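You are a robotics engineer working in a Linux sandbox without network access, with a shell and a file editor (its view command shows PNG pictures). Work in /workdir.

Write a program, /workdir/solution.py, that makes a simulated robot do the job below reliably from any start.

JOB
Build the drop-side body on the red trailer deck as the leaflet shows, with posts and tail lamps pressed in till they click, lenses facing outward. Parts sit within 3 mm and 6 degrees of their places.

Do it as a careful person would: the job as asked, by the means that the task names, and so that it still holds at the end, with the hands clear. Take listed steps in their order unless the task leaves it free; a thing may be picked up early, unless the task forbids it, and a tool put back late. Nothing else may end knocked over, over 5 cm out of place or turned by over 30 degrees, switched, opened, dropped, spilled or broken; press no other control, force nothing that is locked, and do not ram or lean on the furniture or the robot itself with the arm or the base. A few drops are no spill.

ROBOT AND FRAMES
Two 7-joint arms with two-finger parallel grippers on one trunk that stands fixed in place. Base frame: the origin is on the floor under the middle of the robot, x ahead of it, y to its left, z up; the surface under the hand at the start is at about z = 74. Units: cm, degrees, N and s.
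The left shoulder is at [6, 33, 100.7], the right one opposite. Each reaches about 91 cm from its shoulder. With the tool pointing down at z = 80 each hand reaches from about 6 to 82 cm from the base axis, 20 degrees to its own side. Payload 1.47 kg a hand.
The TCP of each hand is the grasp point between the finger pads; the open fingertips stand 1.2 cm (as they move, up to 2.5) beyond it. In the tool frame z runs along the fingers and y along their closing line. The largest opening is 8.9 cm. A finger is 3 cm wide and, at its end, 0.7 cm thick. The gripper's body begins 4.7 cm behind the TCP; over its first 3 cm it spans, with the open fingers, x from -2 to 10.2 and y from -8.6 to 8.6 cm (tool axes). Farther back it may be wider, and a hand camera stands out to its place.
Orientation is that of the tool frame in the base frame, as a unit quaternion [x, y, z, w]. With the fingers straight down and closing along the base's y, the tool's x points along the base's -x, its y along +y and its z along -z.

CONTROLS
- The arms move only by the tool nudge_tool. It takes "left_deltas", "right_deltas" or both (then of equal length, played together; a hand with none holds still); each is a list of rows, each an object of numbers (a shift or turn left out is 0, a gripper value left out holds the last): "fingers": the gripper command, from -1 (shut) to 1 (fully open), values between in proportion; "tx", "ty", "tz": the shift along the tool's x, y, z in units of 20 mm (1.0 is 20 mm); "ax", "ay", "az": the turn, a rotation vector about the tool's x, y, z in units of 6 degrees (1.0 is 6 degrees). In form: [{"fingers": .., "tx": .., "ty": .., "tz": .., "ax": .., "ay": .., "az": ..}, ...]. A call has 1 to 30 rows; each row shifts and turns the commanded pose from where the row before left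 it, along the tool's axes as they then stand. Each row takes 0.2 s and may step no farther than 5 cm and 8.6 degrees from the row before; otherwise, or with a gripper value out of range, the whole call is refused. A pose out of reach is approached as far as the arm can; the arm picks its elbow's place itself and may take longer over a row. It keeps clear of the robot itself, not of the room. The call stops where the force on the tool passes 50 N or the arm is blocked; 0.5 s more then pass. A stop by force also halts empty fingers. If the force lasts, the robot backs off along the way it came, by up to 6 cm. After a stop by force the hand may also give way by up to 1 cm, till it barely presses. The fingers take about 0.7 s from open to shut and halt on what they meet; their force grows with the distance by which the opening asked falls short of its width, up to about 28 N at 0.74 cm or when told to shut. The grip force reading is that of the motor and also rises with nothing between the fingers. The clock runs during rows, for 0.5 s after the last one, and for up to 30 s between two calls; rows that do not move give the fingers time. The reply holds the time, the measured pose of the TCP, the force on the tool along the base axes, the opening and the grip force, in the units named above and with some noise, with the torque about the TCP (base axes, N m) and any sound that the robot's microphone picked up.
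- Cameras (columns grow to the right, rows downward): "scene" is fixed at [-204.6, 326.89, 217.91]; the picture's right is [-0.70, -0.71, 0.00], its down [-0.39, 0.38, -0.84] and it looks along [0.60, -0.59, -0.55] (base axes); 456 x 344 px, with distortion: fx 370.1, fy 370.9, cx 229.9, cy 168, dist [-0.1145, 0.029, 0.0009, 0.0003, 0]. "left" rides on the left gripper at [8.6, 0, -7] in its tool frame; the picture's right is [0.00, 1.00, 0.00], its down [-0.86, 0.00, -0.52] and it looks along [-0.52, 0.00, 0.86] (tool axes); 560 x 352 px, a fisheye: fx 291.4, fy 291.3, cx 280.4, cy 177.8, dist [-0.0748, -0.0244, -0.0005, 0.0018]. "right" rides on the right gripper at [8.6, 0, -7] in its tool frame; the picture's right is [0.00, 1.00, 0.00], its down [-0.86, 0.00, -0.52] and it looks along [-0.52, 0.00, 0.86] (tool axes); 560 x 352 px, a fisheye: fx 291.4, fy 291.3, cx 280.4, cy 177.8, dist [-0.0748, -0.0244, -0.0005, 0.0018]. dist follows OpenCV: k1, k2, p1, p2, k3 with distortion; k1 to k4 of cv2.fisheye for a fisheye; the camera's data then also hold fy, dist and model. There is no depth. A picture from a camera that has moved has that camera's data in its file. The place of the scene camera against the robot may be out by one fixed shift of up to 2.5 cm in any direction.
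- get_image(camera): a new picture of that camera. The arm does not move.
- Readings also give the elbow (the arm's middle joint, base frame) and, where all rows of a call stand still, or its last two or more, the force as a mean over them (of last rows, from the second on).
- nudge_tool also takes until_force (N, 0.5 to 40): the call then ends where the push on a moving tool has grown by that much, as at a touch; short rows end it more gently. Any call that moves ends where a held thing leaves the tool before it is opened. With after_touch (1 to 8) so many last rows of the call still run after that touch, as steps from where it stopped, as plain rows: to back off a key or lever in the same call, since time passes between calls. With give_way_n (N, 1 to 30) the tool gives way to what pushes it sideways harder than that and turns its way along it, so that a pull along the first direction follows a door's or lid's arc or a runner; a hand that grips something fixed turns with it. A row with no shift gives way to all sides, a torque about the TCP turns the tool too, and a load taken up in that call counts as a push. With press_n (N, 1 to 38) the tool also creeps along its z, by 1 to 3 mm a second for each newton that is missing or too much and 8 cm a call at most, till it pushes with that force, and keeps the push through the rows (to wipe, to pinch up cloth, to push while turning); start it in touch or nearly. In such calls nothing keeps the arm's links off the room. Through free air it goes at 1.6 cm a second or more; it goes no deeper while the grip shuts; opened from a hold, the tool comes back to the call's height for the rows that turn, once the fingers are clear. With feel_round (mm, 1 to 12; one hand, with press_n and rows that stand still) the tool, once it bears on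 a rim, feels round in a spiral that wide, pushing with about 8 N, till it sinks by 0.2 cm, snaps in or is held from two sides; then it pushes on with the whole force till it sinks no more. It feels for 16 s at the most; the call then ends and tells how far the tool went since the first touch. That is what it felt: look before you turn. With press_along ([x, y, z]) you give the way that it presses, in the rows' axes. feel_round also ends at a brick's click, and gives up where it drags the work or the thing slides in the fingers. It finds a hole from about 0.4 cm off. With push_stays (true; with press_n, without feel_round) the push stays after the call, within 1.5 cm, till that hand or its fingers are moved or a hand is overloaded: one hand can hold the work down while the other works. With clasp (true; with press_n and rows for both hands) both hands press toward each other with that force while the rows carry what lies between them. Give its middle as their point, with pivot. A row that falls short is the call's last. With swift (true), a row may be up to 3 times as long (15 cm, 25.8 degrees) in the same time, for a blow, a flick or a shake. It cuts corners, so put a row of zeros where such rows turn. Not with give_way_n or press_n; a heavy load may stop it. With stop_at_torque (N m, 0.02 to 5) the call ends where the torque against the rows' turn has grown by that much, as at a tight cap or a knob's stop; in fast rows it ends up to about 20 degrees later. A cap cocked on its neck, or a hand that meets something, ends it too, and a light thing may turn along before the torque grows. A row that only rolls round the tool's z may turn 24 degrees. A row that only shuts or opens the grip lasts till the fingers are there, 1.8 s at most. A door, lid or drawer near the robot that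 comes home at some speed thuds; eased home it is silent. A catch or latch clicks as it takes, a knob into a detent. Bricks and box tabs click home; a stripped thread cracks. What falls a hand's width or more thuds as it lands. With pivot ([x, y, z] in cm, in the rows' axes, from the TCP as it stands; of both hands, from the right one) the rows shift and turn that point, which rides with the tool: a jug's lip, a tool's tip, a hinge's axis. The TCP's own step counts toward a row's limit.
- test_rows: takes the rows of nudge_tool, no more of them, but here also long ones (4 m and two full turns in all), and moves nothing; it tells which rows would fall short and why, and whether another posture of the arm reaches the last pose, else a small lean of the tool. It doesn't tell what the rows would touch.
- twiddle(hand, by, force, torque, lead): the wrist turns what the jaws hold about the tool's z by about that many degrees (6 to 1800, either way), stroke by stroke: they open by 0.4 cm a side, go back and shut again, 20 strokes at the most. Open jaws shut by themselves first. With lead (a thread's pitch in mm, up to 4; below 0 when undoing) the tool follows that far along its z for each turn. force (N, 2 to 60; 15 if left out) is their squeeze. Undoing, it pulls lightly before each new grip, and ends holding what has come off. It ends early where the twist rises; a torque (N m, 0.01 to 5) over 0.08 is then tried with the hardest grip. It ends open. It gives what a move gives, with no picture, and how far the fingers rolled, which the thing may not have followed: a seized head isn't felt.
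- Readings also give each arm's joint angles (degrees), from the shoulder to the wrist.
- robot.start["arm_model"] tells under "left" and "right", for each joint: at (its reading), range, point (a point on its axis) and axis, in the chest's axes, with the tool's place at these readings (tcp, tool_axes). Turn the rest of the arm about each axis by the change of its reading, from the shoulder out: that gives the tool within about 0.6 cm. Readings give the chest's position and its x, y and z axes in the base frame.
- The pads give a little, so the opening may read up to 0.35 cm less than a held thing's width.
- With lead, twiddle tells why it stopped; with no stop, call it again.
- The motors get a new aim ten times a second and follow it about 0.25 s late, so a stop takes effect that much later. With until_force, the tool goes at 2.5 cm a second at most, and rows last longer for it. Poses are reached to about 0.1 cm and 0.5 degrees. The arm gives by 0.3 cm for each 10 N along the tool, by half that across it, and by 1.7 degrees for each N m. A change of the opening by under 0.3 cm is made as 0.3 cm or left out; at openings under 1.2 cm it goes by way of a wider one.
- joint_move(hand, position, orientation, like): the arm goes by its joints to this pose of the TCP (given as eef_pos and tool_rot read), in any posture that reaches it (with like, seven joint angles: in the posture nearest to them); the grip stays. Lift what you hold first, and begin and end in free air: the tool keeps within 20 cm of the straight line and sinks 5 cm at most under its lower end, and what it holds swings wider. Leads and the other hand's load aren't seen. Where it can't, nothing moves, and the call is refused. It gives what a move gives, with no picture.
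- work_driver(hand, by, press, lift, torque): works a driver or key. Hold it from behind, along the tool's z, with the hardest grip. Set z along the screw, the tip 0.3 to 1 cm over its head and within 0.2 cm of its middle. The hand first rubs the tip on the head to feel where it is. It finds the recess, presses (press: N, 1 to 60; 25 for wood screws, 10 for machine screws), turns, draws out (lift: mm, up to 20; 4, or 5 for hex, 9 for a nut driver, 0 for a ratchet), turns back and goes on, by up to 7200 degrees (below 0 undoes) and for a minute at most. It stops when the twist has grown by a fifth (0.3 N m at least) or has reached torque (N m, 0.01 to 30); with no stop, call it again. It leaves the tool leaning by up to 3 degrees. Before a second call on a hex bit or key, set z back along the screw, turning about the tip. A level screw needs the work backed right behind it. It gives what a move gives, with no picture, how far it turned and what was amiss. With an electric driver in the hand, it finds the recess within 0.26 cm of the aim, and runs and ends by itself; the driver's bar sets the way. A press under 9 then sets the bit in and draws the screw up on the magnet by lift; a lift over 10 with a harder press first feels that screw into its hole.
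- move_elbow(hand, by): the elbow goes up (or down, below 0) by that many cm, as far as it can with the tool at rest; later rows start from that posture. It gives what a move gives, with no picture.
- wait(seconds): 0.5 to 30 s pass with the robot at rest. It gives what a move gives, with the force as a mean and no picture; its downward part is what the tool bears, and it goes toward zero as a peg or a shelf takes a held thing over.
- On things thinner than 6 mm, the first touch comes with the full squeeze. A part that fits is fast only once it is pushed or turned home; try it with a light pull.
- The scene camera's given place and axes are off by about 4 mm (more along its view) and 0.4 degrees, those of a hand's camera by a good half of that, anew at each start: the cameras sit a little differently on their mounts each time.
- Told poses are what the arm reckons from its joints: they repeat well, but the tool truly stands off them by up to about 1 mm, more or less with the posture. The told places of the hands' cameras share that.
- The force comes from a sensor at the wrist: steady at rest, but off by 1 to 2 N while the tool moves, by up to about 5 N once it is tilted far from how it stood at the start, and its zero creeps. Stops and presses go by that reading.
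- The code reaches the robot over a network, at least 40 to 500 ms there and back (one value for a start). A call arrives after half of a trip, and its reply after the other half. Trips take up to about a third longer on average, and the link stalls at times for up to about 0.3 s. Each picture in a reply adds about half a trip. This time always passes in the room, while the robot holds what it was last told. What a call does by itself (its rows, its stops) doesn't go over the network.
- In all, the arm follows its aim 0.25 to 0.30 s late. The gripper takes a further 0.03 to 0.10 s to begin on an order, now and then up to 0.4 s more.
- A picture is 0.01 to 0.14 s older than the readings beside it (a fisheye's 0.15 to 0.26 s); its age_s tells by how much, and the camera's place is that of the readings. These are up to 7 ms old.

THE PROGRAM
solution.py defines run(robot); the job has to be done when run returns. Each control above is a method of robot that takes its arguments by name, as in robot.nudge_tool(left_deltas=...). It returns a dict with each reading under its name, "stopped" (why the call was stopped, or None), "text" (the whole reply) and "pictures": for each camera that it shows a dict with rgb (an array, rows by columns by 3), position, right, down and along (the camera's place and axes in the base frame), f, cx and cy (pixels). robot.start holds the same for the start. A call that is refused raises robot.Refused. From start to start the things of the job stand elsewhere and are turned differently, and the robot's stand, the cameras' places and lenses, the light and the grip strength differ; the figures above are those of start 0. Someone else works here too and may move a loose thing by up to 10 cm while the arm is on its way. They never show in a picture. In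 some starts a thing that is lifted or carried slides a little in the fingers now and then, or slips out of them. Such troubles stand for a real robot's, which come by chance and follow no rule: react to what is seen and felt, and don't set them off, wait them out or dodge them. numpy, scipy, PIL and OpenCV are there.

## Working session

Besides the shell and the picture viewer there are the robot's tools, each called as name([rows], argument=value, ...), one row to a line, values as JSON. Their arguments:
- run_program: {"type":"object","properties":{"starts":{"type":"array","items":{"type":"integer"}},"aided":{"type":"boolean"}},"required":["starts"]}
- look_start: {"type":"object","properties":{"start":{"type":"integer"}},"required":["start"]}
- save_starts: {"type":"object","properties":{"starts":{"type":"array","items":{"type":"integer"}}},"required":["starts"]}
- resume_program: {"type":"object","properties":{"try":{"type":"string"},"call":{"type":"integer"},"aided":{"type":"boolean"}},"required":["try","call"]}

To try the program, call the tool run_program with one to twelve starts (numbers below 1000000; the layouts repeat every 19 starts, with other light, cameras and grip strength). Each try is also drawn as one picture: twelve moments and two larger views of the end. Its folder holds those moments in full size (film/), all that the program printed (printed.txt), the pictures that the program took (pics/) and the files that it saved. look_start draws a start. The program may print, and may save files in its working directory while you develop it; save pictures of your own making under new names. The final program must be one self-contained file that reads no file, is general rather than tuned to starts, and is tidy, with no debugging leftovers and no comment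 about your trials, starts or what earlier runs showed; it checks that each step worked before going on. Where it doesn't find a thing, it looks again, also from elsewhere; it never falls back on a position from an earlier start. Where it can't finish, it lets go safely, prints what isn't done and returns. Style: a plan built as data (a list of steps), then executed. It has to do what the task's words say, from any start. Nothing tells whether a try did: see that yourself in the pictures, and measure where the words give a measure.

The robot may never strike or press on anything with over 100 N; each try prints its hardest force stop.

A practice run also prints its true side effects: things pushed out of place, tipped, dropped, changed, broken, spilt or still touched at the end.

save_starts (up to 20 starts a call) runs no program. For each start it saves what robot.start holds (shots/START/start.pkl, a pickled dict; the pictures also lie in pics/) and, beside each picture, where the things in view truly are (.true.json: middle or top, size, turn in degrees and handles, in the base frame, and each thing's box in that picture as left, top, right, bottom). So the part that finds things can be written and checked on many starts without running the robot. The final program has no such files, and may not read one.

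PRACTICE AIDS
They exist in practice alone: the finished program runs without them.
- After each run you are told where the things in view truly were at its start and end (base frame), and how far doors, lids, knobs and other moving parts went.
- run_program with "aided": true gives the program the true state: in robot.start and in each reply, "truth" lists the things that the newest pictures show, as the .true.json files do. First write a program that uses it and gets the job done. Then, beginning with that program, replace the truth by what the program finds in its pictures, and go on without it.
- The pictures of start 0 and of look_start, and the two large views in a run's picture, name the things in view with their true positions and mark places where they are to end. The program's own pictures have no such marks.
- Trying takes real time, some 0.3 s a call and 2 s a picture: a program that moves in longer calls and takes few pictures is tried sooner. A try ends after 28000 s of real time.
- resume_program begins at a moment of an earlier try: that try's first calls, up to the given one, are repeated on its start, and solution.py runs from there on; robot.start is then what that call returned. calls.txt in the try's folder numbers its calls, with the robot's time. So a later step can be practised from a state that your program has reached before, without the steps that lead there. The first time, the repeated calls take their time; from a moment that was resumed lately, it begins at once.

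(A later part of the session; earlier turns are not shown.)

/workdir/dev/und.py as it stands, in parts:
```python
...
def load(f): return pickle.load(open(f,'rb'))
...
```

```bash
cd /workdir && cat src/35_search.py && cat dev/trace.py
```

```text
# ---------------------------------------------------------------- finding things

TABLE = Solids.of([block(WOOD, (15, 115), (-80, 130), (TABLE_Z - 4, TABLE_Z))])
FOREGROUND = block(ANY, (-60, 27), (-80, 130), (TABLE_Z - 4, TABLE_Z + 0.02))
WORK_AREA = np.array([(26.0, -66.0), (100.0, 60.0)])
KIT_WIDTH = 98.0  # the stretch of the table, from its right end on, that holds only this kit
CELL = 0.4
LOOK_ALIKES = {WOOD: (), AMBER: (AMBER, YELLOW, RED), BLACK: (BLACK, HOLE),
               GREY: (GREY, STEEL), STEEL: (GREY, STEEL)}


class ColourMap:
    """What a set of views shows on level planes, leaving out known things: how well each place agrees with a colour."""

    def __init__(self, views, known, area):
        self.views, self.known = views, known
        self.grid = np.stack(np.meshgrid(*(np.arange(low, high, CELL) for low, high in area.T)), axis=-1)
        self.renders = [view.render(known) for view in views]
        self.planes, self.layers = {}, {}

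    def _plane(self, height):
        """For each view: where it shows the places of this plane, and how well."""
        points = np.dstack([self.grid, np.full(self.grid.shape[:2], height)])
        for view, (ranges, colours) in zip(self.views, self.renders):
            pixels, inside = view.pixels(points)
            pixels, span = pixels.astype(np.float32), np.linalg.norm(points - view.eye, axis=2)
            nearest = cv2.erode(np.where(colours == WOOD, np.float32(1e4), ranges), np.ones((5, 5)))
            clear = cv2.remap(nearest, pixels, None, cv2.INTER_NEAREST) > span
            yield pixels, (inside * clear * (40 / span) ** 3).astype(np.float32)

    def layer(self, colour, height, witnesses=1):
        """The map of one colour on one plane, faded where fewer views than witnesses show the place."""
        height = round(height * 2) / 2
        if (colour, height) not in self.layers:
            if height not in self.planes:
                self.planes = {height: list(self._plane(height))}
            total, weights, count = 0.0, 0.05, 0
            for view, (ranges, colours), (pixels, weight) in zip(self.views, self.renders, self.planes[height]):
                explained = np.isin(colours, (ANY, WHITE) + LOOK_ALIKES.get(colour, (colour,))) & (ranges < 1e3)
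                open_pixels = cv2.erode((~explained).astype(np.float32), np.ones((5, 5)))
                weight = weight * cv2.remap(open_pixels, pixels, None, cv2.INTER_NEAREST)
                total = total + weight * cv2.remap(view.likeness(colour), pixels, None, cv2.INTER_LINEAR)
                weights, count = weights + weight, count + (weight > 0).astype(np.uint8)
            self.layers[colour, height] = total / weights, count
        agreement, count = self.layers[colour, height]
        return agreement * np.minimum(count / np.float32(witnesses), 1)


def stencils(shape, rest, colours):
    """For each telling colour, at two heights: where on that plane the shape shows the colour."""
    solids, faces = shape.solids.at(rest), carry(rest, shape.face_points)
    size = int(np.ceil((np.linalg.norm(faces[:, :2], axis=1).max() + 2.0) / CELL))
    grid = np.stack(np.meshgrid(*[np.arange(-size, size + 1) * CELL] * 2), axis=-1).reshape(-1, 2)
    eyes = [np.array([0, 0, 45.0])] + [carry(turn(z=a), (18, 0, 45)) for a in range(0, 360, 60)]
    for colour in [colour for colour in colours if colour in shape.face_colours] or [BROWN]:
        for height in {round(2 * h) / 2 for h in np.percentile(faces[shape.face_colours == colour, 2], (50, 85))}:
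            points = np.c_[grid, np.full(len(grid), height)]
            seen = [solids.cast(eye + rest[:3, 3] * UP, unit(points - eye - rest[:3, 3] * UP))[1] for eye in eyes]
            share = np.mean(np.array(seen) == colour, axis=0).reshape(2 * size + 1, -1).astype(np.float32)
            if share.max() > 0.3:
                inner = share ** 2
                ring = cv2.dilate((share > 0.4 * share.max()).astype(np.float32), np.ones((7, 7))) * (1 - share) ** 3
                yield colour, height, inner.sum(), inner / inner.sum() - 0.8 * ring / ring.sum()


def likely_poses(colour_map, shape, rest, colours, period, count):
    """The most promising poses of a shape that lies as in rest, at any place and heading."""
    tints, heights, areas, kernels = zip(*stencils(shape, rest, colours))
    layers, size = list(map(colour_map.layer, tints, heights)), len(kernels[0])
    step = min(20.0, np.degrees(1.0 / (CELL * size / 2 - 1.6)))
    found = []
    for yaw in np.linspace(0, period, max(1, int(np.ceil(period / step))), endpoint=False):
        warp = cv2.getRotationMatrix2D((size // 2, size // 2), -yaw, 1)
        scores = [cv2.filter2D(layer, -1, cv2.warpAffine(kernel, warp, (size, size)), borderType=cv2.BORDER_CONSTANT)
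                  for layer, kernel in zip(layers, kernels)]
        score = np.exp(np.average(np.log(np.maximum(scores, 0) + 0.05), axis=0, weights=np.sqrt(areas))) - 0.05
        rows, columns = np.nonzero((score >= cv2.dilate(score, np.ones((5, 5)))) & (score > 0.04))
        found += [(score[r, c], yaw, colour_map.grid[r, c]) for r, c in zip(rows, columns)]
    chosen = []
    for score, yaw, place in sorted(found, key=lambda entry: -entry[0])[:3000]:
        nearby = [(np.linalg.norm(place - p), abs((yaw - y + period / 2) % period - period / 2))
                  for _, y, p in chosen if np.linalg.norm(place - p) < 3.0]
        if len(nearby) < 3 and all(gap > 1.5 or turned > 2.5 * step for gap, turned in nearby):
            chosen.append((score, yaw, place))
        if len(chosen) == count:
            break
    return [(score, shift(*place) @ turn(z=yaw) @ rest) for score, yaw, place in chosen]


def tumbled_poses(colour_map, shape, colours, count=5, swarm=1500):
    """The most promising poses of a shape that may lean in any way: a swarm of poses climbs toward its colours."""
    heights, chance = TABLE_Z + np.arange(-0.5, 22, 0.5), np.random.default_rng(0)
    volume = np.array([[colour_map.layer(colour, height, 2) for colour in colours] for height in heights]) ** 2
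    volume = np.concatenate([volume, volume.max(axis=1, keepdims=True)], axis=1).transpose(1, 3, 2, 0)
    origin, cell = np.r_[colour_map.grid[0, 0], heights[0]], np.array([CELL, CELL, 0.5])
    taken = colour_map.known.fill(origin, cell, volume.shape[1:])
    volume[:-1, taken], volume[-1, taken] = -1, 0
    inner = chance.choice(np.nonzero(np.isin(shape.face_colours, colours))[0], 70)
    outer = shape.face_points + shape.face_normals
    points = np.vstack([shape.face_points[inner], chance.choice(outer[shape.solids.gaps(outer).min(axis=0) > 0.9], 50)])
    points -= shape.centre
    tints = [colours.index(colour) for colour in shape.face_colours[inner]] + [-1] * 50
    weights = np.r_[np.full(70, 1 / 70), np.full(50, -0.7 / 50)]
    levers = np.sqrt((points ** 2).sum(axis=1).mean() - (points ** 2).mean(axis=0))

    def worth(places, turns):
        cells = np.rint((points @ np.swapaxes(turns, 1, 2) + places[:, None] - origin) / cell).astype(int)
        x, y, z = np.clip(cells, 0, np.array(volume.shape[1:]) - 1).T
        return volume[tints, x.T, y.T, z.T] @ weights

    odds = volume[-1].ravel().astype(float) ** 4 + 1e-12
    seeds = np.transpose(np.unravel_index(chance.choice(len(odds), swarm, p=odds / odds.sum()), volume.shape[1:]))
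    turns = Rotation.from_quat(chance.normal(size=(swarm, 4))).as_matrix()
    places = origin + seeds * cell - (turns @ chance.choice(points[:70], swarm)[..., None])[..., 0]
    scores = worth(places, turns)
    for stride in np.geomspace(1.2, 0.08, 120):
        steps = stride * chance.normal(size=(swarm, 6)) * (chance.random((swarm, 6)) < 0.6)
        new_places = places + (turns @ steps[:, :3, None])[..., 0]
        new_turns = turns @ Rotation.from_rotvec(steps[:, 3:] / levers).as_matrix()
        new_scores = worth(new_places, new_turns)
        better = new_scores > scores
        places[better], turns[better], scores[better] = new_places[better], new_turns[better], new_scores[better]
    chosen = []
    for i in np.argsort(-scores)[:300]:
        T = pose(places[i], turns[i]) @ pose(-shape.centre)
        apart = (shape.solids.at(other).gaps(carry(T, shape.face_points[inner])).min(axis=0).mean() for other in chosen)
        if len(chosen) < count and all(gap > 0.2 for gap in apart):
            chosen.append(T)
    return chosen


def colour_agreement(shape, T, sights):
    """How well the faces of a shape show their colours, and how many cm2 of them are in sight."""
    total = area = 0.0
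    for view, others in sights:
        points, eye = carry(T, shape.face_points), view.eye
        pixels, inside = view.pixels(points)
        rays = unit(points - eye)
        facing = -(rays * (shape.face_normals @ T[:3, :3].T)).sum(axis=1)
        keep = inside & (facing > 0.1) & (shape.face_colours != ANY)
        keep &= np.arange(len(keep)) % (1 + keep.sum() // 400) == 0
        met = Solids.join([shape.solids.at(T), others]).cast(eye, rays[keep])[0]
        keep[keep] = met > np.linalg.norm(points[keep] - eye, axis=1) - 0.05
        weights = (facing * shape.face_areas)[keep]
        total += float(weights @ view.agreement(shape.face_colours[keep], pixels[keep]))
        area += float(weights.sum())
    return total / (area + 1e-6), area


def uprightness(kind, T, sights):
    """Above 0 if a panel's dark markings lie as they should at this pose, below 0 if it is upside down."""
    lines = np.array([(x, 0.3, z + aside)
                      for x in np.linspace(-6, 6, 61) for z in kind.marks for aside in (-0.3, 0, 0.3)])
    contrasts = []
    for view, others in sights:
        eye = view.eye
        front = T @ BOTH_SIDES[int(carry(inverse(T), eye)[1] < 0)]
        points = np.array([carry(front, lines), carry(front @ UPSIDE_DOWN, lines)])
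        (pixels, inside), rays = view.pixels(points), points - eye
        free = others.cast(eye, unit(rays).reshape(-1, 3))[0].reshape(2, -1) > np.linalg.norm(rays, axis=2) - 0.1
        clear = (inside & free & (unit(rays) @ front[:3, 1] < -0.45)).reshape(2, -1, 3).all(axis=(0, 2))
        shades = view.shades(pixels)
        contrasts += list(((shades[0] - shades[1]).reshape(-1, 3) @ (0.5, -1, 0.5))[clear])
    return np.sum(contrasts) / (len(contrasts) + 30)


def cap_offset(T, view, others):
    """How far along the pole its dark end caps lie from where this pose has them; 0 if the view does not tell."""
    offsets, eye, worth = np.arange(-5, 5.01, 0.1), view.eye, 0.0
    near_side = 0.3 * unit(carry(inverse(T), eye) * (0, 1, 1))
    for end in (-1, 1):
        points = carry(T, (offsets[:, None] + end * np.array([16.7, 17.55, 18.5]))[..., None] * (1, 0, 0) + near_side)
        (pixels, inside), rays = view.pixels(points), points - eye
        free = others.cast(eye, unit(rays).reshape(-1, 3))[0].reshape(-1, 3) > np.linalg.norm(rays, axis=2) - 0.3
        clear = (inside & free & (np.abs(unit(rays) @ T[:3, 0]) < 0.85)).all(axis=1)
        inner, cap, outer = view.shades(pixels).T
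        worth += clear * np.maximum(np.minimum(inner, outer) - cap, 0) * view.agreement(STEEL, pixels[:, 0])
    peak = np.maximum(worth - 0.4 * worth.max(), 0) * (np.abs(offsets - offsets[worth.argmax()]) < 1)
    return np.average(offsets, weights=peak) if worth.max() > 0.3 else 0.0


def best_views(views, point, count):
    """The views that show this point largest."""
    def worth(view):
        off_centre = np.linalg.norm((view.pixels(point)[0] - view.centre) / view.focal)
        return (1.3 - off_centre ** 2) / np.linalg.norm(point - view.eye)
    return sorted((view for view in views if view.shows(point)), key=worth, reverse=True)[:count]


def level_pivot(shape, T):
    """A frame in the middle of the shape whose axes are those of the base."""
    return pose(shape.centre, T[:3, :3].T)


def verify(shape, guess, freedom, views, others, reaches=(7, 4, 2)):
    """Fits the shape near a guess.  The fit's merit tells how well both edges and colours agree."""
    pivot = level_pivot(shape, guess)
    sights = [(view, Solids.join([others, view.fingers])) for view in best_views(views, (guess @ pivot)[:3, 3], 4)]
    fit = fit_shape(shape, guess, freedom, sights, reaches, pivot)
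    fit.merit = fit.support * colour_agreement(shape, fit.T, sights)[0] * min(1.0, fit.amount / 8) if sights else 0.0
    return fit


def tumbled_fits(colour_map, shape, colours, hints):
    """Fits of a shape that may lean in any way, best first.  Its colours leave open which way round it lies."""
    def fit(T, reaches, looseness=1.0):
        freedom = looseness * np.array([0.4, 0.4, 0.4, 8, 8, 8])
        return verify(shape, T, freedom, colour_map.views, colour_map.known, reaches)

    def best_first(fits):
        resting = (fit for fit in fits if abs(colour_map.known.gaps(carry(fit.T, shape.body.points)).min()) < 0.5)
        return sorted(resting, key=lambda fit: -fit.merit)

    centre, chance = pose(shape.centre), np.random.default_rng(0)
    flips = [centre @ flip @ inverse(centre) for flip in (np.eye(4), turn(x=180), turn(y=180), turn(z=180))]
    rough = [fit(T @ flip, (5, 3)) for T in tumbled_poses(colour_map, shape, colours) for flip in flips]
    rough += [fit(T, (5, 3)) for T in hints]
    fits = best_first(fit(best.T, (4, 3, 2)) for best in sorted(rough, key=lambda fit: -fit.merit)[:4])
    for edge in chance.integers(len(shape.edges), size=40 * bool(fits)):  # tips the best about one of its edges
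        point, way = shape.edge_points[edge], shape.edge_ways[edge]
        hinge = pose(point + chance.normal(0, 0.5) * way, rotation_of(chance.uniform(-55, 55) * way)) @ pose(-point)
        if not colour_map.known.meet(carry(fits[0].T @ hinge, shape.body.points), -1.0):
            fits[:1] = best_first([fits[0], fit(fits[0].T @ hinge, (9, 5, 3, 2), 2.0)])[:1]
    return fits


def lies_level(shape, T, known):
    """Whether one level top bears nearly all of the shape at this pose."""
    footprint = carry(T, shape.body.points)
    footprint[:, 2] = footprint[:, 2].min()
    below, above = (known.gaps(footprint + rise * UP).min(axis=0) for rise in (-0.3, 0.45))
    return ((below < 0) & (above > -0.3)).mean() > 0.9


def search(colour_map, shape, rests, colours, tries=8, tumbled=False):
    """Fits of a shape, best first.  rests lists how it may lie, with the yaw after which that looks the same."""
    fits = []
    for rest, period in rests:
        seeds = likely_poses(colour_map, shape, rest, colours, period, tries)
        fits += [verify(shape, T, (0.6, 0.6, 0.06, 0.3, 0.3, 8), colour_map.views, colour_map.known)
                 for score, T in seeds if score > 0.4 * seeds[0][0]]
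    fits = [fit for fit in fits if not colour_map.known.meet(carry(fit.T, shape.face_points) + 0.6 * UP, -0.45)]
    if tumbled:
        hints = [fit.T for fit in sorted(fits, key=lambda fit: -fit.merit)[:2]]
        fits = [fit if lies_level(shape, fit.T, colour_map.known) else fit.doubted(0.8) for fit in fits]
        fits += [fit.doubted(0.85) for fit in tumbled_fits(colour_map, shape, colours, hints)]
< truncated lines 249-258 >
... < -0.5][::7]
    strip = np.array([(x, y, 0) for x in (-1.5, -3.0) for y in np.linspace(-21, 21, 15)]
                     + [(x, y, 0) for x in (1.0, 4.0, 7.0) for y in (-25, -23, 23, 25)])

    def share(points, colours):
        seen = [np.maximum(*(view.agreement(colour, pixels[inside]) for colour in colours))
                for view, _ in sights for pixels, inside in [view.pixels(points)]]
        return np.concatenate(seen).sum() / (sum(map(len, seen)) + 10)

    guesses.sort(key=lambda T: -share(carry(T, face), (WHITE, GREY)) * share(carry(T, strip), (WOOD, BROWN)) ** 2)
    best, guesses = Fit(guesses[0]), guesses[:6]
    for _ in range(3):
        for guess in guesses:
            start = shift(guess[0, 3], guess[1, 3], TABLE_Z) @ turn(z=heading(guess))
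            fit = verify(shape, start, (2, 3, 0.2, 0.3, 1.5, 5), [view for view, _ in sights], known, (20, 12, 6, 3))
            best = max(best, fit, key=lambda fit: fit.support)
            if best.support > 0.85:
                return best
        guesses = [best.T @ shift(x, y) @ turn(z=yaw)
                   for y in (-4, 4, 0, -8, 8) for x, yaw in ((0, 0), (-3, 0), (2, -10), (2, 10))]
    return best


def table_end(views, known):
    """Where the table ends on the right; a wall stands there."""
    colour_map = ColourMap(views, known, np.array([(35.0, -76.0), (90.0, -46.0)]))
    bare = np.percentile(colour_map.layer(WOOD, TABLE_Z), 75, axis=1) < 0.55
    return colour_map.grid[bare, 0, 1].max(initial=-76.0)


class Clutter:
    """The wall, and columns that enclose whatever else stands on the table: all that no view has seen past."""

    CELL, LEVELS = 1.5, TABLE_Z + np.arange(0.8, 34, 2.0)

    def __init__(self, views, known):
        self.edge = table_end(views, known)
        self.xs, self.ys = np.arange(36, 101, self.CELL), np.arange(self.edge + KIT_WIDTH, 78, self.CELL)
        self.voxels = np.stack(np.meshgrid(self.xs, self.ys, self.LEVELS, indexing="ij"), axis=-1)
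        self.free, self.seen = np.zeros(self.voxels.shape[:3], bool), np.zeros(self.voxels.shape[:3], int)
        for view in views:
            self.seen += self.carve(view, known, wary=False)

    def carve(self, view, known, wary=True):
        """Frees what lies before the bare table and, unless wary, before known things.  Returns what is in sight."""
        ranges, colours = view.render(known)
        wooden = ((view.likeness(WOOD) > 0.4) & (view.likeness(HOLE) < 0.85)).astype(np.uint8)
        explained = cv2.erode(wooden, np.ones((11, 11) if wary else (3, 3)))
        if not wary:
            explained |= cv2.dilate(((colours != WOOD) & (ranges < 1e3)).astype(np.uint8), np.ones((9, 9)))
        pixels, in_sight = view.pixels(self.voxels)
        column, row = np.rint(np.where(in_sight[..., None], pixels, 0)).astype(int).transpose(3, 0, 1, 2)
        nearest = cv2.erode(ranges, np.ones((9, 9)))[row, column]
        in_sight &= np.linalg.norm(self.voxels - view.eye, axis=3) < nearest + 2.0
        self.free |= in_sight & (explained[row, column] > 0) & (nearest < 1e3)
        return in_sight

    def pieces(self):
        solid, half = ~self.free & (self.seen[..., :1] > 0), self.CELL / 2
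        for level in (3, 2, 1, 0):
            solid[..., level] |= solid[..., level + 1] & (self.seen[..., level + 1] > 1)
        pieces = [block(ANY, (-30, 120), (self.edge - 20, self.edge), (TABLE_Z - 4, 200))]
        for y, counts in zip(self.ys, np.cumprod(solid, axis=2).sum(axis=2).T):
            for count, run in itertools.groupby(zip(counts, self.xs), key=lambda entry: entry[0]):
                run = [x for _, x in run]
                if count:
                    pieces.append(block(ANY, (run[0] - half, run[-1] + half), (y - half, y + half),
                                        (TABLE_Z, self.LEVELS[count - 1] + 1.0)))
        return pieces


import pickle, time, traceback, os
np.set_printoptions(precision=2,suppress=True,linewidth=190)
LOG=open('log.txt','w',buffering=1); T0=time.time(); COUNT={'call':0,'pic':0}; CTX={}
def log(*a): print(*a,file=LOG)
def f2(v): return '['+' '.join('%.2f'%x for x in v)+']'
def wrap(cls,name,before=None,after=None):
    raw=cls.__dict__[name] if isinstance(cls,type) else globals()[name]; old=raw.__func__ if isinstance(raw,staticmethod) else raw
    def new(*a,**k):
        c=before(*a,**k) if before else None
        r=old(*a,**k)
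        if after: after(r,c,*a,**k)
        return r
    if isinstance(cls,type): setattr(cls,name,staticmethod(new) if isinstance(raw,staticmethod) else new)
    else: globals()[name]=new
def _call(self,control,**arguments):
    COUNT['call']+=1
    try: reply=control(**arguments)
    except self.robot.Refused as e: log('   REFUSED',self.hand,str(e)[:200]); raise
    CTX['reply']=reply
    try: _oldcall(self,lambda **k:reply)
    except Trouble: state(self,'DROP',self.T); raise
_oldcall=Arm._call; Arm._call=_call
def brief(t): return (t or '').replace('the force on the tool changed by as much as was asked; the commanded pose now lies on the row\'s line, as far along as the tool got','UF').replace(' hand)',')').replace('the commanded pose','cp')[:230]
def state(a,tag,goal):
    r=CTX.get('reply',{}); log('   #%d t%.0f'%(COUNT['call'],r.get('clock',0)),a.hand[0],tag,f2(a.T[:3,3]),'e',f2(a.T[:3,3]-goal[:3,3]),'%.1f'%angle_between(a.T,goal),'F',np.round(np.array(r.get(a.hand+'_wrist_force',[0,0,0])),0),'w%.2f'%a.opening,brief(a.stopped),r.get('heard') or '')
wrap(Arm,'slide',lambda a,*t,**k:a.aim,lambda r,c,a,*t,**k:state(a,'slide'+''.join(' %s%s'%(n[0],v) for n,v in k.items() if n in('until_force','press_n')),t[-1] if t else c))
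wrap(Arm,'swing',None,lambda r,c,a,t,*x:state(a,'swing' if r else 'SWINGFAIL',t))
wrap(Arm,'set_fingers',None,lambda r,c,a,o:state(a,'fing%.1f'%o,a.aim))
def _look(r,c,a):
    COUNT['call']+=1; COUNT['pic']+=1; r.name='%03d'%COUNT['pic']; d=dict(r.__dict__); d['image']=r.image.astype(np.float16); b=CTX.get('bench')
    if b: d['things']=[(t.kind.name,t.T,type(t.parent).__name__) for t in b.things if not t.lost]; d['truth']=CTX.get('truth'); d['grip']=a.grip and a.grip.tool; d['partner']=(a.partner.T,a.partner.opening)
    pickle.dump(d,open('v_%s.pkl'%r.name,'wb')); log('   #%d look'%COUNT['call'],a.hand[0],r.name)
wrap(Arm,'look',None,_look)
class Spy:
    def __init__(s,r): s.r=r
    def __getattr__(s,k): return getattr(s.r,k)
    def get_image(s,**k):
        r=s.r.get_image(**k); CTX['truth']=r.get('truth'); return r
wrap(Scout,'refit',None,lambda f,c,s,view,thing,freedom,pivot,*a,**k:None if k or len(a)>1 else log('  fit',thing.kind.name,f2(six_of(inverse(thing.T@pivot)@f.T@pivot)),'%.2f %.0f'%(f.support,f.amount)))
wrap(None,'search',None,lambda f,c,cm,shape,rests,colours,*a,**k:log('  search',' '.join('%.2f'%x.merit for x in f[:3]),np.round(carry(f[0].T,shape.centre),1)) if f and not a else None)
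wrap(Scout,'refit_load',lambda s,v,a:a.load.T@a.grip.tool,lambda r,c,s,v,a:log('  fit load',f2(six_of(inverse(c)@a.load.T@a.grip.tool)),'0.00 0'))
_sos=Scout.sightings_on_seat
def _sos2(s,part,views):
    for f in _sos(s,part,views):
        log('  inspect',part.kind.name,'%.2f %.0f'%(f.support,f.amount),f2(six_of(inverse(part.T)@f.T))); yield f
Scout.sightings_on_seat=_sos2
wrap(Scout,'inspect',lambda s:log('INSPECT'))
wrap(Builder,'lift',None,lambda r,c,*a:r or log('  STUCK'))
wrap(Scout,'misfit',None,lambda r,c,*a:log('  misfit %.2f %.1f'%r))
wrap(Scout,'find_again',lambda s,t:log('  FIND AGAIN',t.kind.name))
def _snap(tag):
    b=CTX['bench']; idx={id(t):i for i,t in enumerate(b.things)}
    pickle.dump(dict(things=[(t.kind.name,t.local,t.parent.hand if isinstance(t.parent,Arm) else idx.get(id(t.parent)),None if t.seat is None else [(i,j) for i,st in enumerate(PLAN) for j,s in enumerate(st.seats) if s is t.seat][0]) for t in b.things],clutter=b.clutter,voxels=CTX['builder'].scout.clutter.__dict__,
        arms=[(a.mount,a.aim,a.balance,None if a.grip is None else a.load.kind.grips.index(a.grip),a.told_mount) for a in b.arms],start=CTX['start'],dragged=CTX['builder'].dragged,extra=[(t.lost,t.socket and (idx[id(t.socket[0])],t.socket[1])) for t in b.things]),open('s_%04d.pkl'%COUNT['call'],'wb'))
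for _n in('take','offer','rest','drag','sweep','seat'):
    wrap(Builder,_n,(lambda n:lambda s,p,m:log('%s %s %s lean %.0f at %s real %.0f'%(n.upper(),p.kind.name,m.arm.hand,np.degrees(np.arccos(np.clip(-(m.place@m.grip.tool)[2,2],-1,1))),f2(m.place[:3,3]),time.time()-T0)))(_n))
wrap(Builder,'next_moves',lambda s,*a:(_snap(''),log('== resume at',COUNT['call'])))
wrap(Scout,'find_again',lambda s,*a:(_snap(''),log('== resume at',COUNT['call'])))
wrap(Builder,'insert',None,lambda r,c,arm,goal,*a:log('  inserted',r,f2(arm.T[:3,3]-goal[:3,3])))
_oldinit=Trouble.__init__
def _tinit(self,*a): log('  TROUBLE',*a); _oldinit(self,*a)
Trouble.__init__=_tinit
def _init(r,c,s,robot):
    CTX['bench']=s.bench; CTX['builder']=s
wrap(Builder,'__init__',None,_init)
KINDS={k.name:k for k in (DECK,COMB,POST_BLOCK,BOW_RACK,POLE_REST,LEAFLET,TOOLBOX,LAMP,EXTINGUISHER,LAMP_BLOCK,POST,BOW,POLE,SIDE_PANEL,TAILGATE,HEADBOARD)}
_run=run
def _loud(f):
    def g(*a,**k):
        try: return f(*a,**k)
        except (Trouble,Impasse): raise
        except Exception: log(traceback.format_exc()); print(traceback.format_exc()[-600:]); raise
    return g
Builder.carry_out=_loud(Builder.carry_out)
def run(robot):
    if 'arm_model' in robot.start and robot.start['clock']<0.01:
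        CTX['start']={k:({h:{q:(x[::64,::64] if q=='rgb' else x) for q,x in p.items()} for h,p in v.items()} if k=='pictures' else v) for k,v in robot.start.items()}
    else:
        d=pickle.load(open(open('/workdir/dev/resume.txt').read().strip(),'rb')); CTX['start']=d['start']; now=robot.start; real=robot
        class Rb:
            start=d['start']
            def __getattr__(s,k): return getattr(real,k)
        robot=Rb()
        def restore(self,views):
            b=self.bench; b.clutter=d['clutter']; self.clutter=Clutter.__new__(Clutter); self.clutter.__dict__.update(d['voxels']); b.things=[Thing(KINDS[n],l) for n,l,_,_ in d['things']]; b.deck=b.things[0]; CTX['builder'].dragged=d['dragged']
            for t,(_,_,p,seat) in zip(b.things,d['things']):
                t.parent=None if p is None else b.arms[HANDS.index(p)] if isinstance(p,str) else b.things[p]; t.seat=None if seat is None else PLAN[seat[0]].seats[seat[1]]
                if isinstance(p,str): t.parent.load=t
            for t,(lost,so) in zip(b.things,d['extra']): t.lost=lost; t.socket=so and (b.things[so[0]],so[1])
            for a,(m,aim,bal,g,tm) in zip(b.arms,d['arms']):
                a.read(now); a.mount,a.aim,a.balance,a.told_mount=m,aim,bal,tm; a.grip=None if g is None else a.load.kind.grips[g]
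            COUNT['call']=int(open('/workdir/dev/resume.txt').read().strip()[-8:-4])
        Scout.survey=restore
    try: _run(Spy(robot))
    except Exception: log(traceback.format_exc()); print(traceback.format_exc()[-600:])
    import resource; log('END real %.0f cpu %.0f mem %d'%(time.time()-T0,time.process_time(),resource.getrusage(resource.RUSAGE_SELF).ru_maxrss/1024))

if os.path.exists('/workdir/dev/drop.txt'):
    import random
    DROP=eval(open('/workdir/dev/drop.txt').read()); RND=random.Random()
    def _let_fall(arm,why):
        log('FORCED DROP',arm.load.kind.name,why,f2(arm.load.centre)); arm.load.fallen=getattr(arm.load,'fallen',0)+1
        arm._play([{'fingers':float(min(1,2*(arm.opening+1.0)/WIDE_OPEN-1))},{'tz':0.}]); part=arm.load; arm.load=arm.grip=None; part.lose(); raise Trouble('forced drop')
    _swing=Arm.swing
    def swing(arm,target,q,*x):
        part=arm.load
        if part is not None and not getattr(part,'fallen',0) and RND.random()<DROP.get(part.kind.name,0):
            s=RND.random()*1.15-.15; h=arm.joints+s*(q-arm.joints)
            if s>0: _swing(arm,arm.kinematics.forward(h[None])[0][0],h)
            _let_fall(arm,'swing %.2f'%s)
        return _swing(arm,target,q,*x)
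    Arm.swing=swing
    _take=Builder.take
    def take(s,part,move):
        _take(s,part,move)
        if not getattr(part,'fallen',0) and part.socket and RND.random()<DROP.get(part.kind.name,0)*.3: _let_fall(move.arm,'lift')
    Builder.take=take
    _carry=Builder.carry_out
    def carry_out(s,step):
        while True:
            try: return _carry(s,step)
            except Impasse as e:
                log('GIVE UP',e); s.stand_back()
                loose=[t for t in s.bench.things if t.kind is step.kind and t.seat is None]; t=max(loose,key=lambda t:(t.lost,t.parent is None))
                if t.lost: t.put(shift(0,300,0),None)
                t.seat=s.open_seats(step)[0]
                for o in s.bench.things: o.lost=False
    Builder.carry_out=carry_out
def _found(r,c,s,t):
    s.pilot; tr=[x for x in CTX.get('truth') or [] if t.kind.name.split()[-1] in x['name']]
    x=min(tr,key=lambda x:np.linalg.norm(x['centre']-t.centre)) if tr else None
    log('  FOUND',f2(t.centre),'up',f2(t.T[2,:3]),type(t.parent).__name__,'truth',x and (f2(x['centre']-t.centre),x['tilt']))
wrap(Scout,'find_again',None,_found)
if os.path.exists('/workdir/dev/limit.txt'):
    LEFT=[int(open('/workdir/dev/limit.txt').read())]
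    def _count(r,c,*a):
        LEFT[0]-=1
        if LEFT[0]<=0: raise Impasse('dev limit')
    wrap(Builder,'fit_part',None,_count)
def _tru(t):
    tr=[x for x in CTX.get('truth') or [] if t.kind.name.split()[-1] in x['name']]
    x=min(tr,key=lambda x:np.linalg.norm(x['centre']-t.centre)) if tr else None
    return '' if x is None else 'truth-belief %s'%f2((x['centre']-t.centre)@t.T[:3,:3])
wrap(Scout,'confirm_from_side',lambda s,a:(a.load,a.load.T,a.load.centre),lambda r,c,s,a:log('  SIDE',f2((c[0].centre-c[2])@c[1][:3,:3]),'%.1f'%angle_between(c[1],c[0].T),_tru(c[0])))

if os.path.exists('/workdir/dev/knock.txt'):
    import random
    KNOCK=eval(open('/workdir/dev/knock.txt').read())
    def _knock(r,c,s,step,sh):
        for after,name in list(KNOCK):
            if step.kind.name==after:
                KNOCK.remove((after,name)); b=s.bench; part=[t for t in b.things if t.kind.name==name and t.seat is not None][0]; seat=part.seat
                log('KNOCK',name); part.seat=None; ms=plan_moves(b,part,[seat])
                if not ms: part.seat=seat; log('  cannot'); continue
                arm=ms[0].arm; s.take(part,ms[0]); spot=Router(b,part,[]).free_spots; spot=[p for p in spot if p[2]<75] or spot; rnd=random.Random()
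                goal=moved(arm.aim,spot[0]+(rnd.uniform(-2,2),rnd.uniform(-2,2),part.kind.shape.radius*.5+5)-part.centre)
                with suppress(Trouble): s.pilot.travel(arm,goal)
                arm.load=arm.grip=None; arm.set_fingers(arm.opening+1.5); arm.slide(moved(arm.aim,8*UP))
                part.put(b.deck.T@seat,b.deck); part.local=part.seat=seat; part.socket=(b.deck,seat); s.mishap=True
    wrap(Builder,'fit_part',None,_knock)
```

```bash
cd /workdir/dev && cat > y62.py <<'E'
import pickle,numpy as np
np.set_printoptions(precision=2,suppress=True,linewidth=190)
R=pickle.load(open('y61.pkl','rb'))
for key in sorted(R):
    A=np.array([r[:4] for r in R[key]]); A=A[A[:,2]>6]
    if not len(A): continue
    print(key,len(A),'pass sup.5: %.3f'%np.mean(A[:,0]>=.5),' +agr.15: %.3f'%np.mean((A[:,0]>=.5)&(A[:,1]>.15)),' +agr.2: %.3f'%np.mean((A[:,0]>=.5)&(A[:,1]>.2)),' +agr.3: %.3f'%np.mean((A[:,0]>=.5)&(A[:,1]>.3)))
E
python y62.py; ls /workdir/runs | tail -8; cat /workdir/src/50_bench.py
```

```text
('fire extinguisher', False) 8 pass sup.5: 0.000  +agr.15: 0.000  +agr.2: 0.000  +agr.3: 0.000
('fire extinguisher', True) 60 pass sup.5: 0.950  +agr.15: 0.950  +agr.2: 0.950  +agr.3: 0.950
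('headboard', False) 49 pass sup.5: 0.000  +agr.15: 0.000  +agr.2: 0.000  +agr.3: 0.000
('headboard', True) 23 pass sup.5: 1.000  +agr.15: 0.826  +agr.2: 0.826  +agr.3: 0.826
('post', False) 134 pass sup.5: 0.015  +agr.15: 0.015  +agr.2: 0.015  +agr.3: 0.015
('post', True) 335 pass sup.5: 0.925  +agr.15: 0.925  +agr.2: 0.925  +agr.3: 0.922
('ridge pole', False) 88 pass sup.5: 0.011  +agr.15: 0.011  +agr.2: 0.011  +agr.3: 0.011
('ridge pole', True) 21 pass sup.5: 0.857  +agr.15: 0.857  +agr.2: 0.857  +agr.3: 0.857
('roof bow', False) 188 pass sup.5: 0.000  +agr.15: 0.000  +agr.2: 0.000  +agr.3: 0.000
('roof bow', True) 125 pass sup.5: 1.000  +agr.15: 1.000  +agr.2: 1.000  +agr.3: 1.000
('side panel', False) 177 pass sup.5: 0.000  +agr.15: 0.000  +agr.2: 0.000  +agr.3: 0.000
('side panel', True) 245 pass sup.5: 0.984  +agr.15: 0.984  +agr.2: 0.984  +agr.3: 0.959
('tail lamp', False) 6 pass sup.5: 0.000  +agr.15: 0.000  +agr.2: 0.000  +agr.3: 0.000
('tail lamp', True) 102 pass sup.5: 0.980  +agr.15: 0.980  +agr.2: 0.980  +agr.3: 0.980
('tailgate', False) 49 pass sup.5: 0.000  +agr.15: 0.000  +agr.2: 0.000  +agr.3: 0.000
('tailgate', True) 21 pass sup.5: 0.905  +agr.15: 0.905  +agr.2: 0.905  +agr.3: 0.905
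('toolbox', False) 11 pass sup.5: 0.000  +agr.15: 0.000  +agr.2: 0.000  +agr.3: 0.000
('toolbox', True) 57 pass sup.5: 0.930  +agr.15: 0.930  +agr.2: 0.930  +agr.3: 0.930
033_start67
033_start69
033_start70
034_start66
035_start12
035_start17
035_start3
035_start66


# ---------------------------------------------------------------- what is where

@dataclass(eq=False)
class Thing:
    """A thing on the bench.  It rides with its parent, if it has one: a holder, the deck or an arm."""
    kind: Kind
    local: np.ndarray
    parent: object = None
    seat: np.ndarray = None  # where it has been fitted
    socket: tuple = None     # the holder and the pose in it that it last left or was about to take
    lost: bool = False
    refits: int = 0          # how often it had to be fitted anew
    clarity: float = 0.5     # the share of its edges that a view has to show to confirm it

    @property
    def T(self):
        return self.local if self.parent is None else self.parent.T @ self.local

    @property
    def centre(self):
        return carry(self.T, self.kind.shape.centre)

    def put(self, T, parent):
        self.local, self.parent, self.lost = (T if parent is None else inverse(parent.T) @ T), parent, False

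    def lose(self):
        """Notes that the thing is no longer where it was."""
        if isinstance(self.parent, Thing):
            self.socket = self.socket or (self.parent, self.local)
        self.put(self.T, None)
        self.seat, self.lost = None, True


class Bench:
    """All that is known of the table and the things on it.  Until seen, its right end and its back count as taken."""

    def __init__(self, arms):
        self.arms, self.things, self.deck = arms, [], None
        wall = min([-53] + [arm.body.at(arm.T).points[:, 1].min() - 2 for arm in arms])
        self.clutter = [block(ANY, (-30, 120), (-90, wall), (70, 200)), block(ANY, (86, 120), (-70, 130), (70, 102))]

    @property
    def comb(self):
        return next(thing for thing in self.things if thing.kind is COMB)

    def add(self, kind, T):
        thing = Thing(kind, T)
        self.things += [thing] + [Thing(part, local, thing) for part, local in kind.load]
        return thing

    def family(self, thing):
        return [thing] + [other for other in self.things if other.parent is thing]

    def shape_of(self, thing):
        """The shape of a thing together with all that it bears."""
        return Shape.group([(member.kind.shape, inverse(thing.T) @ member.T) for member in self.family(thing)])

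    def others(self, without):
        return [thing for thing in self.things if thing not in without and not thing.lost]

    def solids(self, without=()):
        return Solids.join([TABLE] + [thing.kind.shape.solids.at(thing.T) for thing in self.others(without)])

    def scenery(self, without=()):
        """All that the cameras may see: the known things, the clutter and what lies in front of the table."""
        return Solids.join([self.solids(without), Solids.of(self.clutter + [FOREGROUND])])

    def room(self, without=()):
        """All that a hand has to keep clear of, apart from the other hand."""
        fixed = Solids.join([TABLE, Solids.of(self.clutter)])
        tops = fixed.frames[:, :3, 3] + fixed.halves * UP
        return Body.join([Body(fixed, tops)] + [thing.kind.shape.body.at(thing.T) for thing in self.others(without)])

    def top(self):
        """The height of the highest thing of the kit that stands on the table."""
        standing = [thing for thing in self.others([arm.load for arm in self.arms]) if thing.kind is not LEAFLET]
        return max([TABLE_Z + 10] + [carry(thing.T, thing.kind.shape.body.points)[:, 2].max() for thing in standing])

    def floors(self, point):
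        """The heights of the flat tops around a point, on which a part that falls there can come to lie."""
        boards = [thing.kind.shape.solids.subset([0]).at(thing.T) for thing in self.others(()) if not thing.kind.entry]
        foot = np.array([[point[0], point[1], TABLE_Z]])
        return [TABLE_Z] + [board.frames[0, 2, 3] + board.halves[0, 2] for board in boards
                            if board.frames[0, 2, 2] > 0.99 and board.gaps(foot)[0, 0] < 12]
```

```bash
cd /workdir && cat dev/lg.sh && cat dev/lib2.py && cat dev/y18.py && cat dev/knock.off; ls runs/035*/ | head -30
```

```text
#!/bin/bash
# lg.sh run from to : log without plain travel lines
sed -n "${2:-1},${3:-99999}p" /workdir/runs/$1*/log.txt | grep -v -E "^   #[0-9]+ t[0-9]+ [lr] (swing|slide|slide u7) \[[^]]*\] e \[[^]]*\] [0-9.]+ F \[[^]]*\] w[0-9.]+ *$" | grep -v -E "resume at|fing[1-9]" | sed -E 's/; cp is now the measured one//; s/stopped in row [0-9]+ \((left|right)\)://; s/ t[0-9]+ / /; s/  +/ /g'
import glob,pickle,sys,time,json
sys.path.insert(0,'/workdir/dev')
import und
from und import load,save,grid
for _f in sorted(glob.glob('/workdir/src/*.py')): exec(compile(open(_f).read(),_f,'exec'))
np.set_printoptions(precision=2,suppress=True,linewidth=190)
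def ldv(f):
    v=View.__new__(View); d=load(f); d={k:x for k,x in d.items() if k not in('fingers','clear','likeness')}; v.__dict__.update(d); v.image=v.image.astype(np.float32); return v
CAL=load('/workdir/dev/cal19b.pkl')
def views_of(s):
    d=glob.glob(f'/workdir/runs/01[12]_start{s}')[0]; vs=[ldv(f) for f in sorted(glob.glob(d+'/v_*.pkl'))]
    for v in vs: v.mount=CAL[s][1][v.hand]
    return vs
def tt(n,s):
    out=[]
    for c in('left','right','scene'):
        for t in json.load(open(f'/workdir/shots/{s}/pics/000_{c}.true.json'))['things']:
            if t['name']==n and not any(np.allclose(t['centre'],o['centre']) for o in out): out.append(t)
    return out
def show(v,box=None,s=2,g=.75,marks=None):
    im=(255*np.clip(v.image/255,0,1)**g).astype(np.uint8)
    im=cv2.resize(im,None,fx=s,fy=s,interpolation=cv2.INTER_CUBIC)
    for pts,c in marks or []:
        px,ins=v.pixels(pts)
        for p in px[ins]:
            x,y=np.rint((p+.5)*s-.5).astype(int); im[y:y+1+(s>=2),x:x+1+(s>=2)]=c
    if box is not None:
        if len(box)==3:
            c=v.pixels(np.array(box[0],float))[0]; x=int(np.clip(c[0]-box[1]/2,0,560-box[1])); y=int(np.clip(c[1]-box[2]/2,0,352-box[2])); box=(x,y,x+box[1],y+box[2])
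        im=im[int(box[1]*s):int(box[1]*s)+int((box[3]-box[1])*s),int(box[0]*s):int(box[0]*s)+int((box[2]-box[0])*s)]
    im=np.ascontiguousarray(im[::-1,::-1]); cv2.putText(im,str(getattr(v,'name','')),(5,16),0,0.55,(255,255,0),1); return im
def edge_marks(view,shape,T,others):
    e=expected_edges(view,shape,T,others)
    if not len(e.points): return []
    rays,trust=match_edges(view,e,T,2); err=edge_errors(view,e,T,rays)[0]; ok=(trust>.3)&(abs(err)<1.2); P=carry(T,e.points)
    return [(P[ok],(0,255,0)),(P[~ok],(255,0,255))]
def tile(ims,cols,out='/workdir/v/a.png'):
    h=max(i.shape[0] for i in ims); w=max(i.shape[1] for i in ims); M=np.zeros(((len(ims)+cols-1)//cols*h,cols*w,3),np.uint8)
    for k,i in enumerate(ims): M[k//cols*h:k//cols*h+i.shape[0],k%cols*w:k%cols*w+i.shape[1]]=i
    save(out,M)
def rect(view,F,ur,vr,ppc,gamma=1.0):
    a=np.arange(ur[0],ur[1],1/ppc); b=np.arange(vr[0],vr[1],1/ppc)
    P=F[:3,3]+a[None,:,None]*F[:3,0]+b[:,None,None]*F[:3,1]
    m=view.pixels(P)[0].astype(np.float32)
    im=cv2.remap(view.image,m,None,cv2.INTER_CUBIC); im=(255*np.clip(im/255,0,1)**gamma).astype(np.uint8)
    return grid(im,ur,vr,ppc)
def edge_table(shape,sights,minn=8):
    """sights: (view, T, others)"""
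    rows={}
    for v,T,o in sights:
        e=expected_edges(v,shape,T,o)
        if not len(e.points): continue
        r,tr=match_edges(v,e,T,3); err,sl,_=edge_errors(v,e,T,r); sl=sl@T[:3,:3]
        for p,w,r,s,t in zip(e.points,e.ways,err,sl,tr):
            if t<.3 or abs(r)>3: continue
            a=int(np.argmax(abs(w))); k=(a,)+tuple(np.round(np.delete(p,a),2)); rows.setdefault(k,[]).append(np.r_[np.delete(s,a),r])
    for k in sorted(rows):
        A=np.array(rows[k])
        if len(A)<minn: continue
        d=-np.linalg.solve(A[:,:2].T@A[:,:2]+np.eye(2)*50,A[:,:2].T@A[:,2]); print('xyz'[k[0]],np.array(k[1:]),len(A),'->',np.array(k[1:])+d)
def campose(pic): return camera_pose(pic)
def toolpose(st,h): return pose(st[h+'_eef_pos'],Rotation.from_quat(st[h+'_tool_rot']).as_matrix())
def V(n,h,run='005_start3'):
    st=load('/workdir/shots/3/start.pkl'); M=inverse(toolpose(st,h))@campose(st['pictures'][h]); pic=load(f'/workdir/runs/{run}/snap_{n}.pkl')['pic']
    v=View(h,pic,campose(pic)@inverse(M),load('/workdir/dev/cal3.pkl')[0][h],white_balance(st['pictures'][h]['rgb'])); v.name=n; return v
def oth(v,extra=[]): return Solids.join([TABLE,v.fingers]+extra)
def smooth_support(shape,T,v,o):
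    e=expected_edges(v,shape,T,o)
    if not len(e.points): return 0,0
    r,tr=match_edges(v,e,T,3); err=edge_errors(v,e,T,r)[0]
    return float(e.weights@(np.minimum(1.5*tr,1)/(1+(err/.8)**2))),float(e.weights.sum())
def tune(make,par,groups,free,steps=(.08,.04,.02),fixed=()):
    """groups: [ [T, views, extra] ]; coordinate descent over the sizes"""
    def cost(par,keep=False):
        S,off=make(**par); a=b=0
        for g in groups:
            sights=[(v,oth(v,g[2])) for v in g[1]]; T0=g[0]@off
            T=fit_shape(S,T0,free,sights,(3,2),level_pivot(S,T0)).T
            if keep: g.append(T) if len(g)==3 else g.__setitem__(3,T)
            for v,o in sights: x,y=smooth_support(S,T,v,o); a+=x; b+=y
        return a/b
    best=cost(par); print('start %.3f'%best)
    for st in steps:
        for k in par:
            if k in fixed: continue
            for d in(st,-st):
                moved_=False
                while True:
                    q=dict(par); q[k]=round(par[k]+d,3); c=cost(q)
                    if c>best+.001: best,par,moved_=c,q,True
                    else: break
                if moved_: break
        print('%.3f'%best,par)
    cost(par,True); return make(**par)[0]
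KINDS={k.name:k for k in (DECK,COMB,POST_BLOCK,BOW_RACK,POLE_REST,LEAFLET,TOOLBOX,LAMP,EXTINGUISHER,LAMP_BLOCK,POST,BOW,POLE,SIDE_PANEL,TAILGATE,HEADBOARD)}
import re
def seats_of(run):
    """(kind, first view, rim heights, final height, check view)"""
    out=[]; cur=None
    for l in open(run+'/log.txt'):
        if re.match(r'[A-Z]{3,} ',l):
            cur=None
            if l.startswith('SEAT'): cur=dict(kind=re.match(r'SEAT (.*?) (left|right)',l).group(1),views=[],fit=None,h=[],fin=None,lean=int(l.split('lean ')[1].split()[0])); out.append(cur)
        elif cur is not None:
            if 'FIND AGAIN' in l: cur=None
            elif ' look ' in l: cur['views'].append(int(l.split()[-1]))
            elif l.startswith('  fit') and cur['fit'] is None: cur['fit']=[float(x) for x in re.search(r'\[(.*?)\]',l).group(1).split()]
            elif 'inserted' in l and cur['fin'] is None: cur['fin']=float(l.split()[-1][:-1]); cur['ok']='True' in l
            elif 'misfit' in l: cur['check']=cur['views'][-1]
    return [c for c in out if c['views']]
def others_in(v,T): return Solids.join([TABLE,v.fingers]+[KINDS[m].shape.solids.at(t) for m,t,p in v.things if t is not T])
def snap(run,call,start=None):
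    d=load(f'/workdir/runs/{run}/s_{call:04d}.pkl')
    class Rb: start=load(f"/workdir/shots/{int(run.split('start')[1])%19}/start.pkl")
    Rb.start.update({k:v for k,v in d['start'].items() if k!='pictures'})
    B=Builder(Rb); b=B.bench; b.clutter=d['clutter']; b.things=[Thing(KINDS[n],l) for n,l,_,_ in d['things']]; b.deck=b.things[0]
    for t,(_,_,p,seat) in zip(b.things,d['things']):
        t.parent=None if p is None else b.arms[HANDS.index(p)] if isinstance(p,str) else b.things[p]; t.seat=None if seat is None else PLAN[seat[0]].seats[seat[1]]
        if isinstance(p,str): t.parent.load=t
    for t,(lost,so) in zip(b.things,d['extra']): t.lost=lost; t.socket=so and (b.things[so[0]],so[1])
    for a,(m,aim,bal,g,tm) in zip(b.arms,d['arms']):
        a.mount,a.aim,a.T=m,aim,aim; a.joints=a.kinematics.solve(aim)[0][0]; a.grip=None if g is None else a.load.kind.grips[g]
        if a.grip: a.opening=a.grip.width
    return B
def desc(r):
    o=''
    for m in r:
        t=m.place@m.grip.tool; o+=f"{m.act[0]}{m.arm.hand[0].upper()}{np.degrees(np.arccos(np.clip(-t[2,2],-1,1))):.0f}"; st=strains(m.arm,t)[0]; o+=(f'({st:.0f})' if st>8 else '')+'-'
    return o[:-1]
from lib2 import *
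KINDS={k.name:k for k in (DECK,COMB,POST_BLOCK,BOW_RACK,POLE_REST,LEAFLET,TOOLBOX,LAMP,EXTINGUISHER,LAMP_BLOCK,POST,BOW,POLE,SIDE_PANEL,TAILGATE,HEADBOARD)}
# y18.py run zoom cols id:kind ...
run=glob.glob('/workdir/runs/'+sys.argv[1]+'*')[0]; ims=[]
for a in sys.argv[4:]:
    i,*ks=a.split(':'); v=ldv(f'{run}/v_{int(i):03d}.pkl'); marks=[]
    for k in ks:
        T=min([(T,n) for n,T,p in v.things if k in n],key=lambda e:np.linalg.norm(carry(e[0],KINDS[e[1]].shape.centre)-v.tool[:3,3])+(50 if e[1]!=k and any(n==k for n,_,_ in v.things) else 0))
        o=Solids.join([TABLE,v.fingers]+[KINDS[n].shape.solids.at(t) for n,t,p in v.things if t is not T[0]]); marks+=edge_marks(v,KINDS[T[1]].shape,T[0],o)
    ims.append(show(v,(40,0,520,352),float(sys.argv[2]),marks=marks))
tile(ims,int(sys.argv[3]))
[('post','toolbox'),('roof bow','fire extinguisher'),('tailgate','side panel')]
runs/035_start12/:
calls.txt
film
film.png
log.txt
pics
printed.txt
s_0031.pkl
s_0061.pkl
s_0103.pkl
s_0120.pkl
s_0149.pkl
s_0185.pkl
s_0203.pkl
s_0219.pkl
s_0235.pkl
s_0252.pkl
s_0268.pkl
s_0273.pkl
s_0281.pkl
s_0305.pkl
s_0323.pkl
s_0326.pkl
s_0334.pkl
s_0357.pkl
s_0375.pkl
s_0381.pkl
s_0386.pkl
s_0424.pkl
s_0438.pkl
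```

```bash
cd /workdir/dev && cat > y62.py <<'E'
import pickle,numpy as np
np.set_printoptions(precision=2,suppress=True,linewidth=190)
R=pickle.load(open('y61.pkl','rb'))
for key in sorted(R):
    A=np.array([r[:4] for r in R[key]]); A=A[A[:,2]>6]
    if not len(A): continue
    print(key,len(A),'pass: %.3f'%np.mean((A[:,0]>=.8)|((A[:,0]>=.5)&(A[:,1]>.5))),'%.3f'%np.mean((A[:,0]>=.8)|((A[:,0]>=.5)&(A[:,1]>.25))))
for r in R['headboard',True]:
    if r[1]<.3: print(r)
E
python y62.py; cd ..; cat runs/035_start12/printed.txt | head -40; cat runs/035_start17/printed.txt | head -50
```

```text
('fire extinguisher', False) 8 pass: 0.000 0.000
('fire extinguisher', True) 60 pass: 0.933 0.950
('headboard', False) 49 pass: 0.000 0.000
('headboard', True) 23 pass: 0.826 0.870
('post', False) 134 pass: 0.015 0.015
('post', True) 335 pass: 0.904 0.925
('ridge pole', False) 88 pass: 0.011 0.011
('ridge pole', True) 21 pass: 0.857 0.857
('roof bow', False) 188 pass: 0.000 0.000
('roof bow', True) 125 pass: 1.000 1.000
('side panel', False) 177 pass: 0.000 0.000
('side panel', True) 245 pass: 0.829 0.980
('tail lamp', False) 6 pass: 0.000 0.000
('tail lamp', True) 102 pass: 0.980 0.980
('tailgate', False) 49 pass: 0.000 0.000
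('tailgate', True) 21 pass: 0.905 0.905
('toolbox', False) 11 pass: 0.000 0.000
('toolbox', True) 57 pass: 0.895 0.930
(0.7735381783168169, 0.07843089782225661, 37.066102314415225, 0.16521271589160613, 'start53', '067')
(0.6766038775552587, 0.07373622153074051, 40.46588242966904, 6.169266684878546, 'start56', '070')
(0.0, 0.0, 0.0, 0.0, 'start57', '133')
(0.0, 0.0, 0.0, 0.0, 'start58', '064')
(0.0, 0.0, 0.0, 0.0, 'start59', '070')
(0.0, 0.0, 0.0, 0.0, 'start60', '070')
(0.0, 0.0, 0.0, 0.0, 'start61', '085')
(0.0, 0.0, 0.0, 0.0, 'start62', '076')
(0.0, 0.0, 0.0, 0.0, 'start63', '073')
(0.8302920664902393, 0.0666662709097332, 35.50745228829865, 0.16845256589032664, 'start65', '070')
(0.7200585234831685, 0.058823170867446456, 42.479592499598155, 0.16406108777577755, 'start69', '073')
(0.0, 0.0, 0.0, 0.0, 'start70', '076')
(0.0, 0.0, 0.0, 0.0, 'start70', '079')
Trying again: the panel comb was not where it had been
Trying again: the panel comb was not where it had been
Trying again: the fingers missed the tailgate
Trying again: the fingers missed the tailgate
The side panel has come loose.
Trying again: the side panel was not where it had been
Stopped: no hand can bring a side panel to its place.
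Not done: 1 x side panel.
Not done: 1 x headboard.
Not done: 3 x roof bow.
Not done: 1 x ridge pole.
Trying again: the fingers missed the tail lamp
Trying again: the tail lamp was not where it had been
Trying again: the tail lamp is not in its place
The side panel has come loose.
Trying again: the side panel slipped out of the fingers
Trying again: the right hand met something on its way
Trying again: the right hand met something on its way
Trying again: the right hand met something on its way
Trying again: the right hand met something on its way
Trying again: the right hand met something on its way
Trying again: the right hand met something on its way
Trying again: the right hand met something on its way
Stopped: no hand can bring a fire extinguisher to its place.
Not done: 1 x fire extinguisher.
Not done: 1 x roof bow.
Not done: 1 x ridge pole.
```

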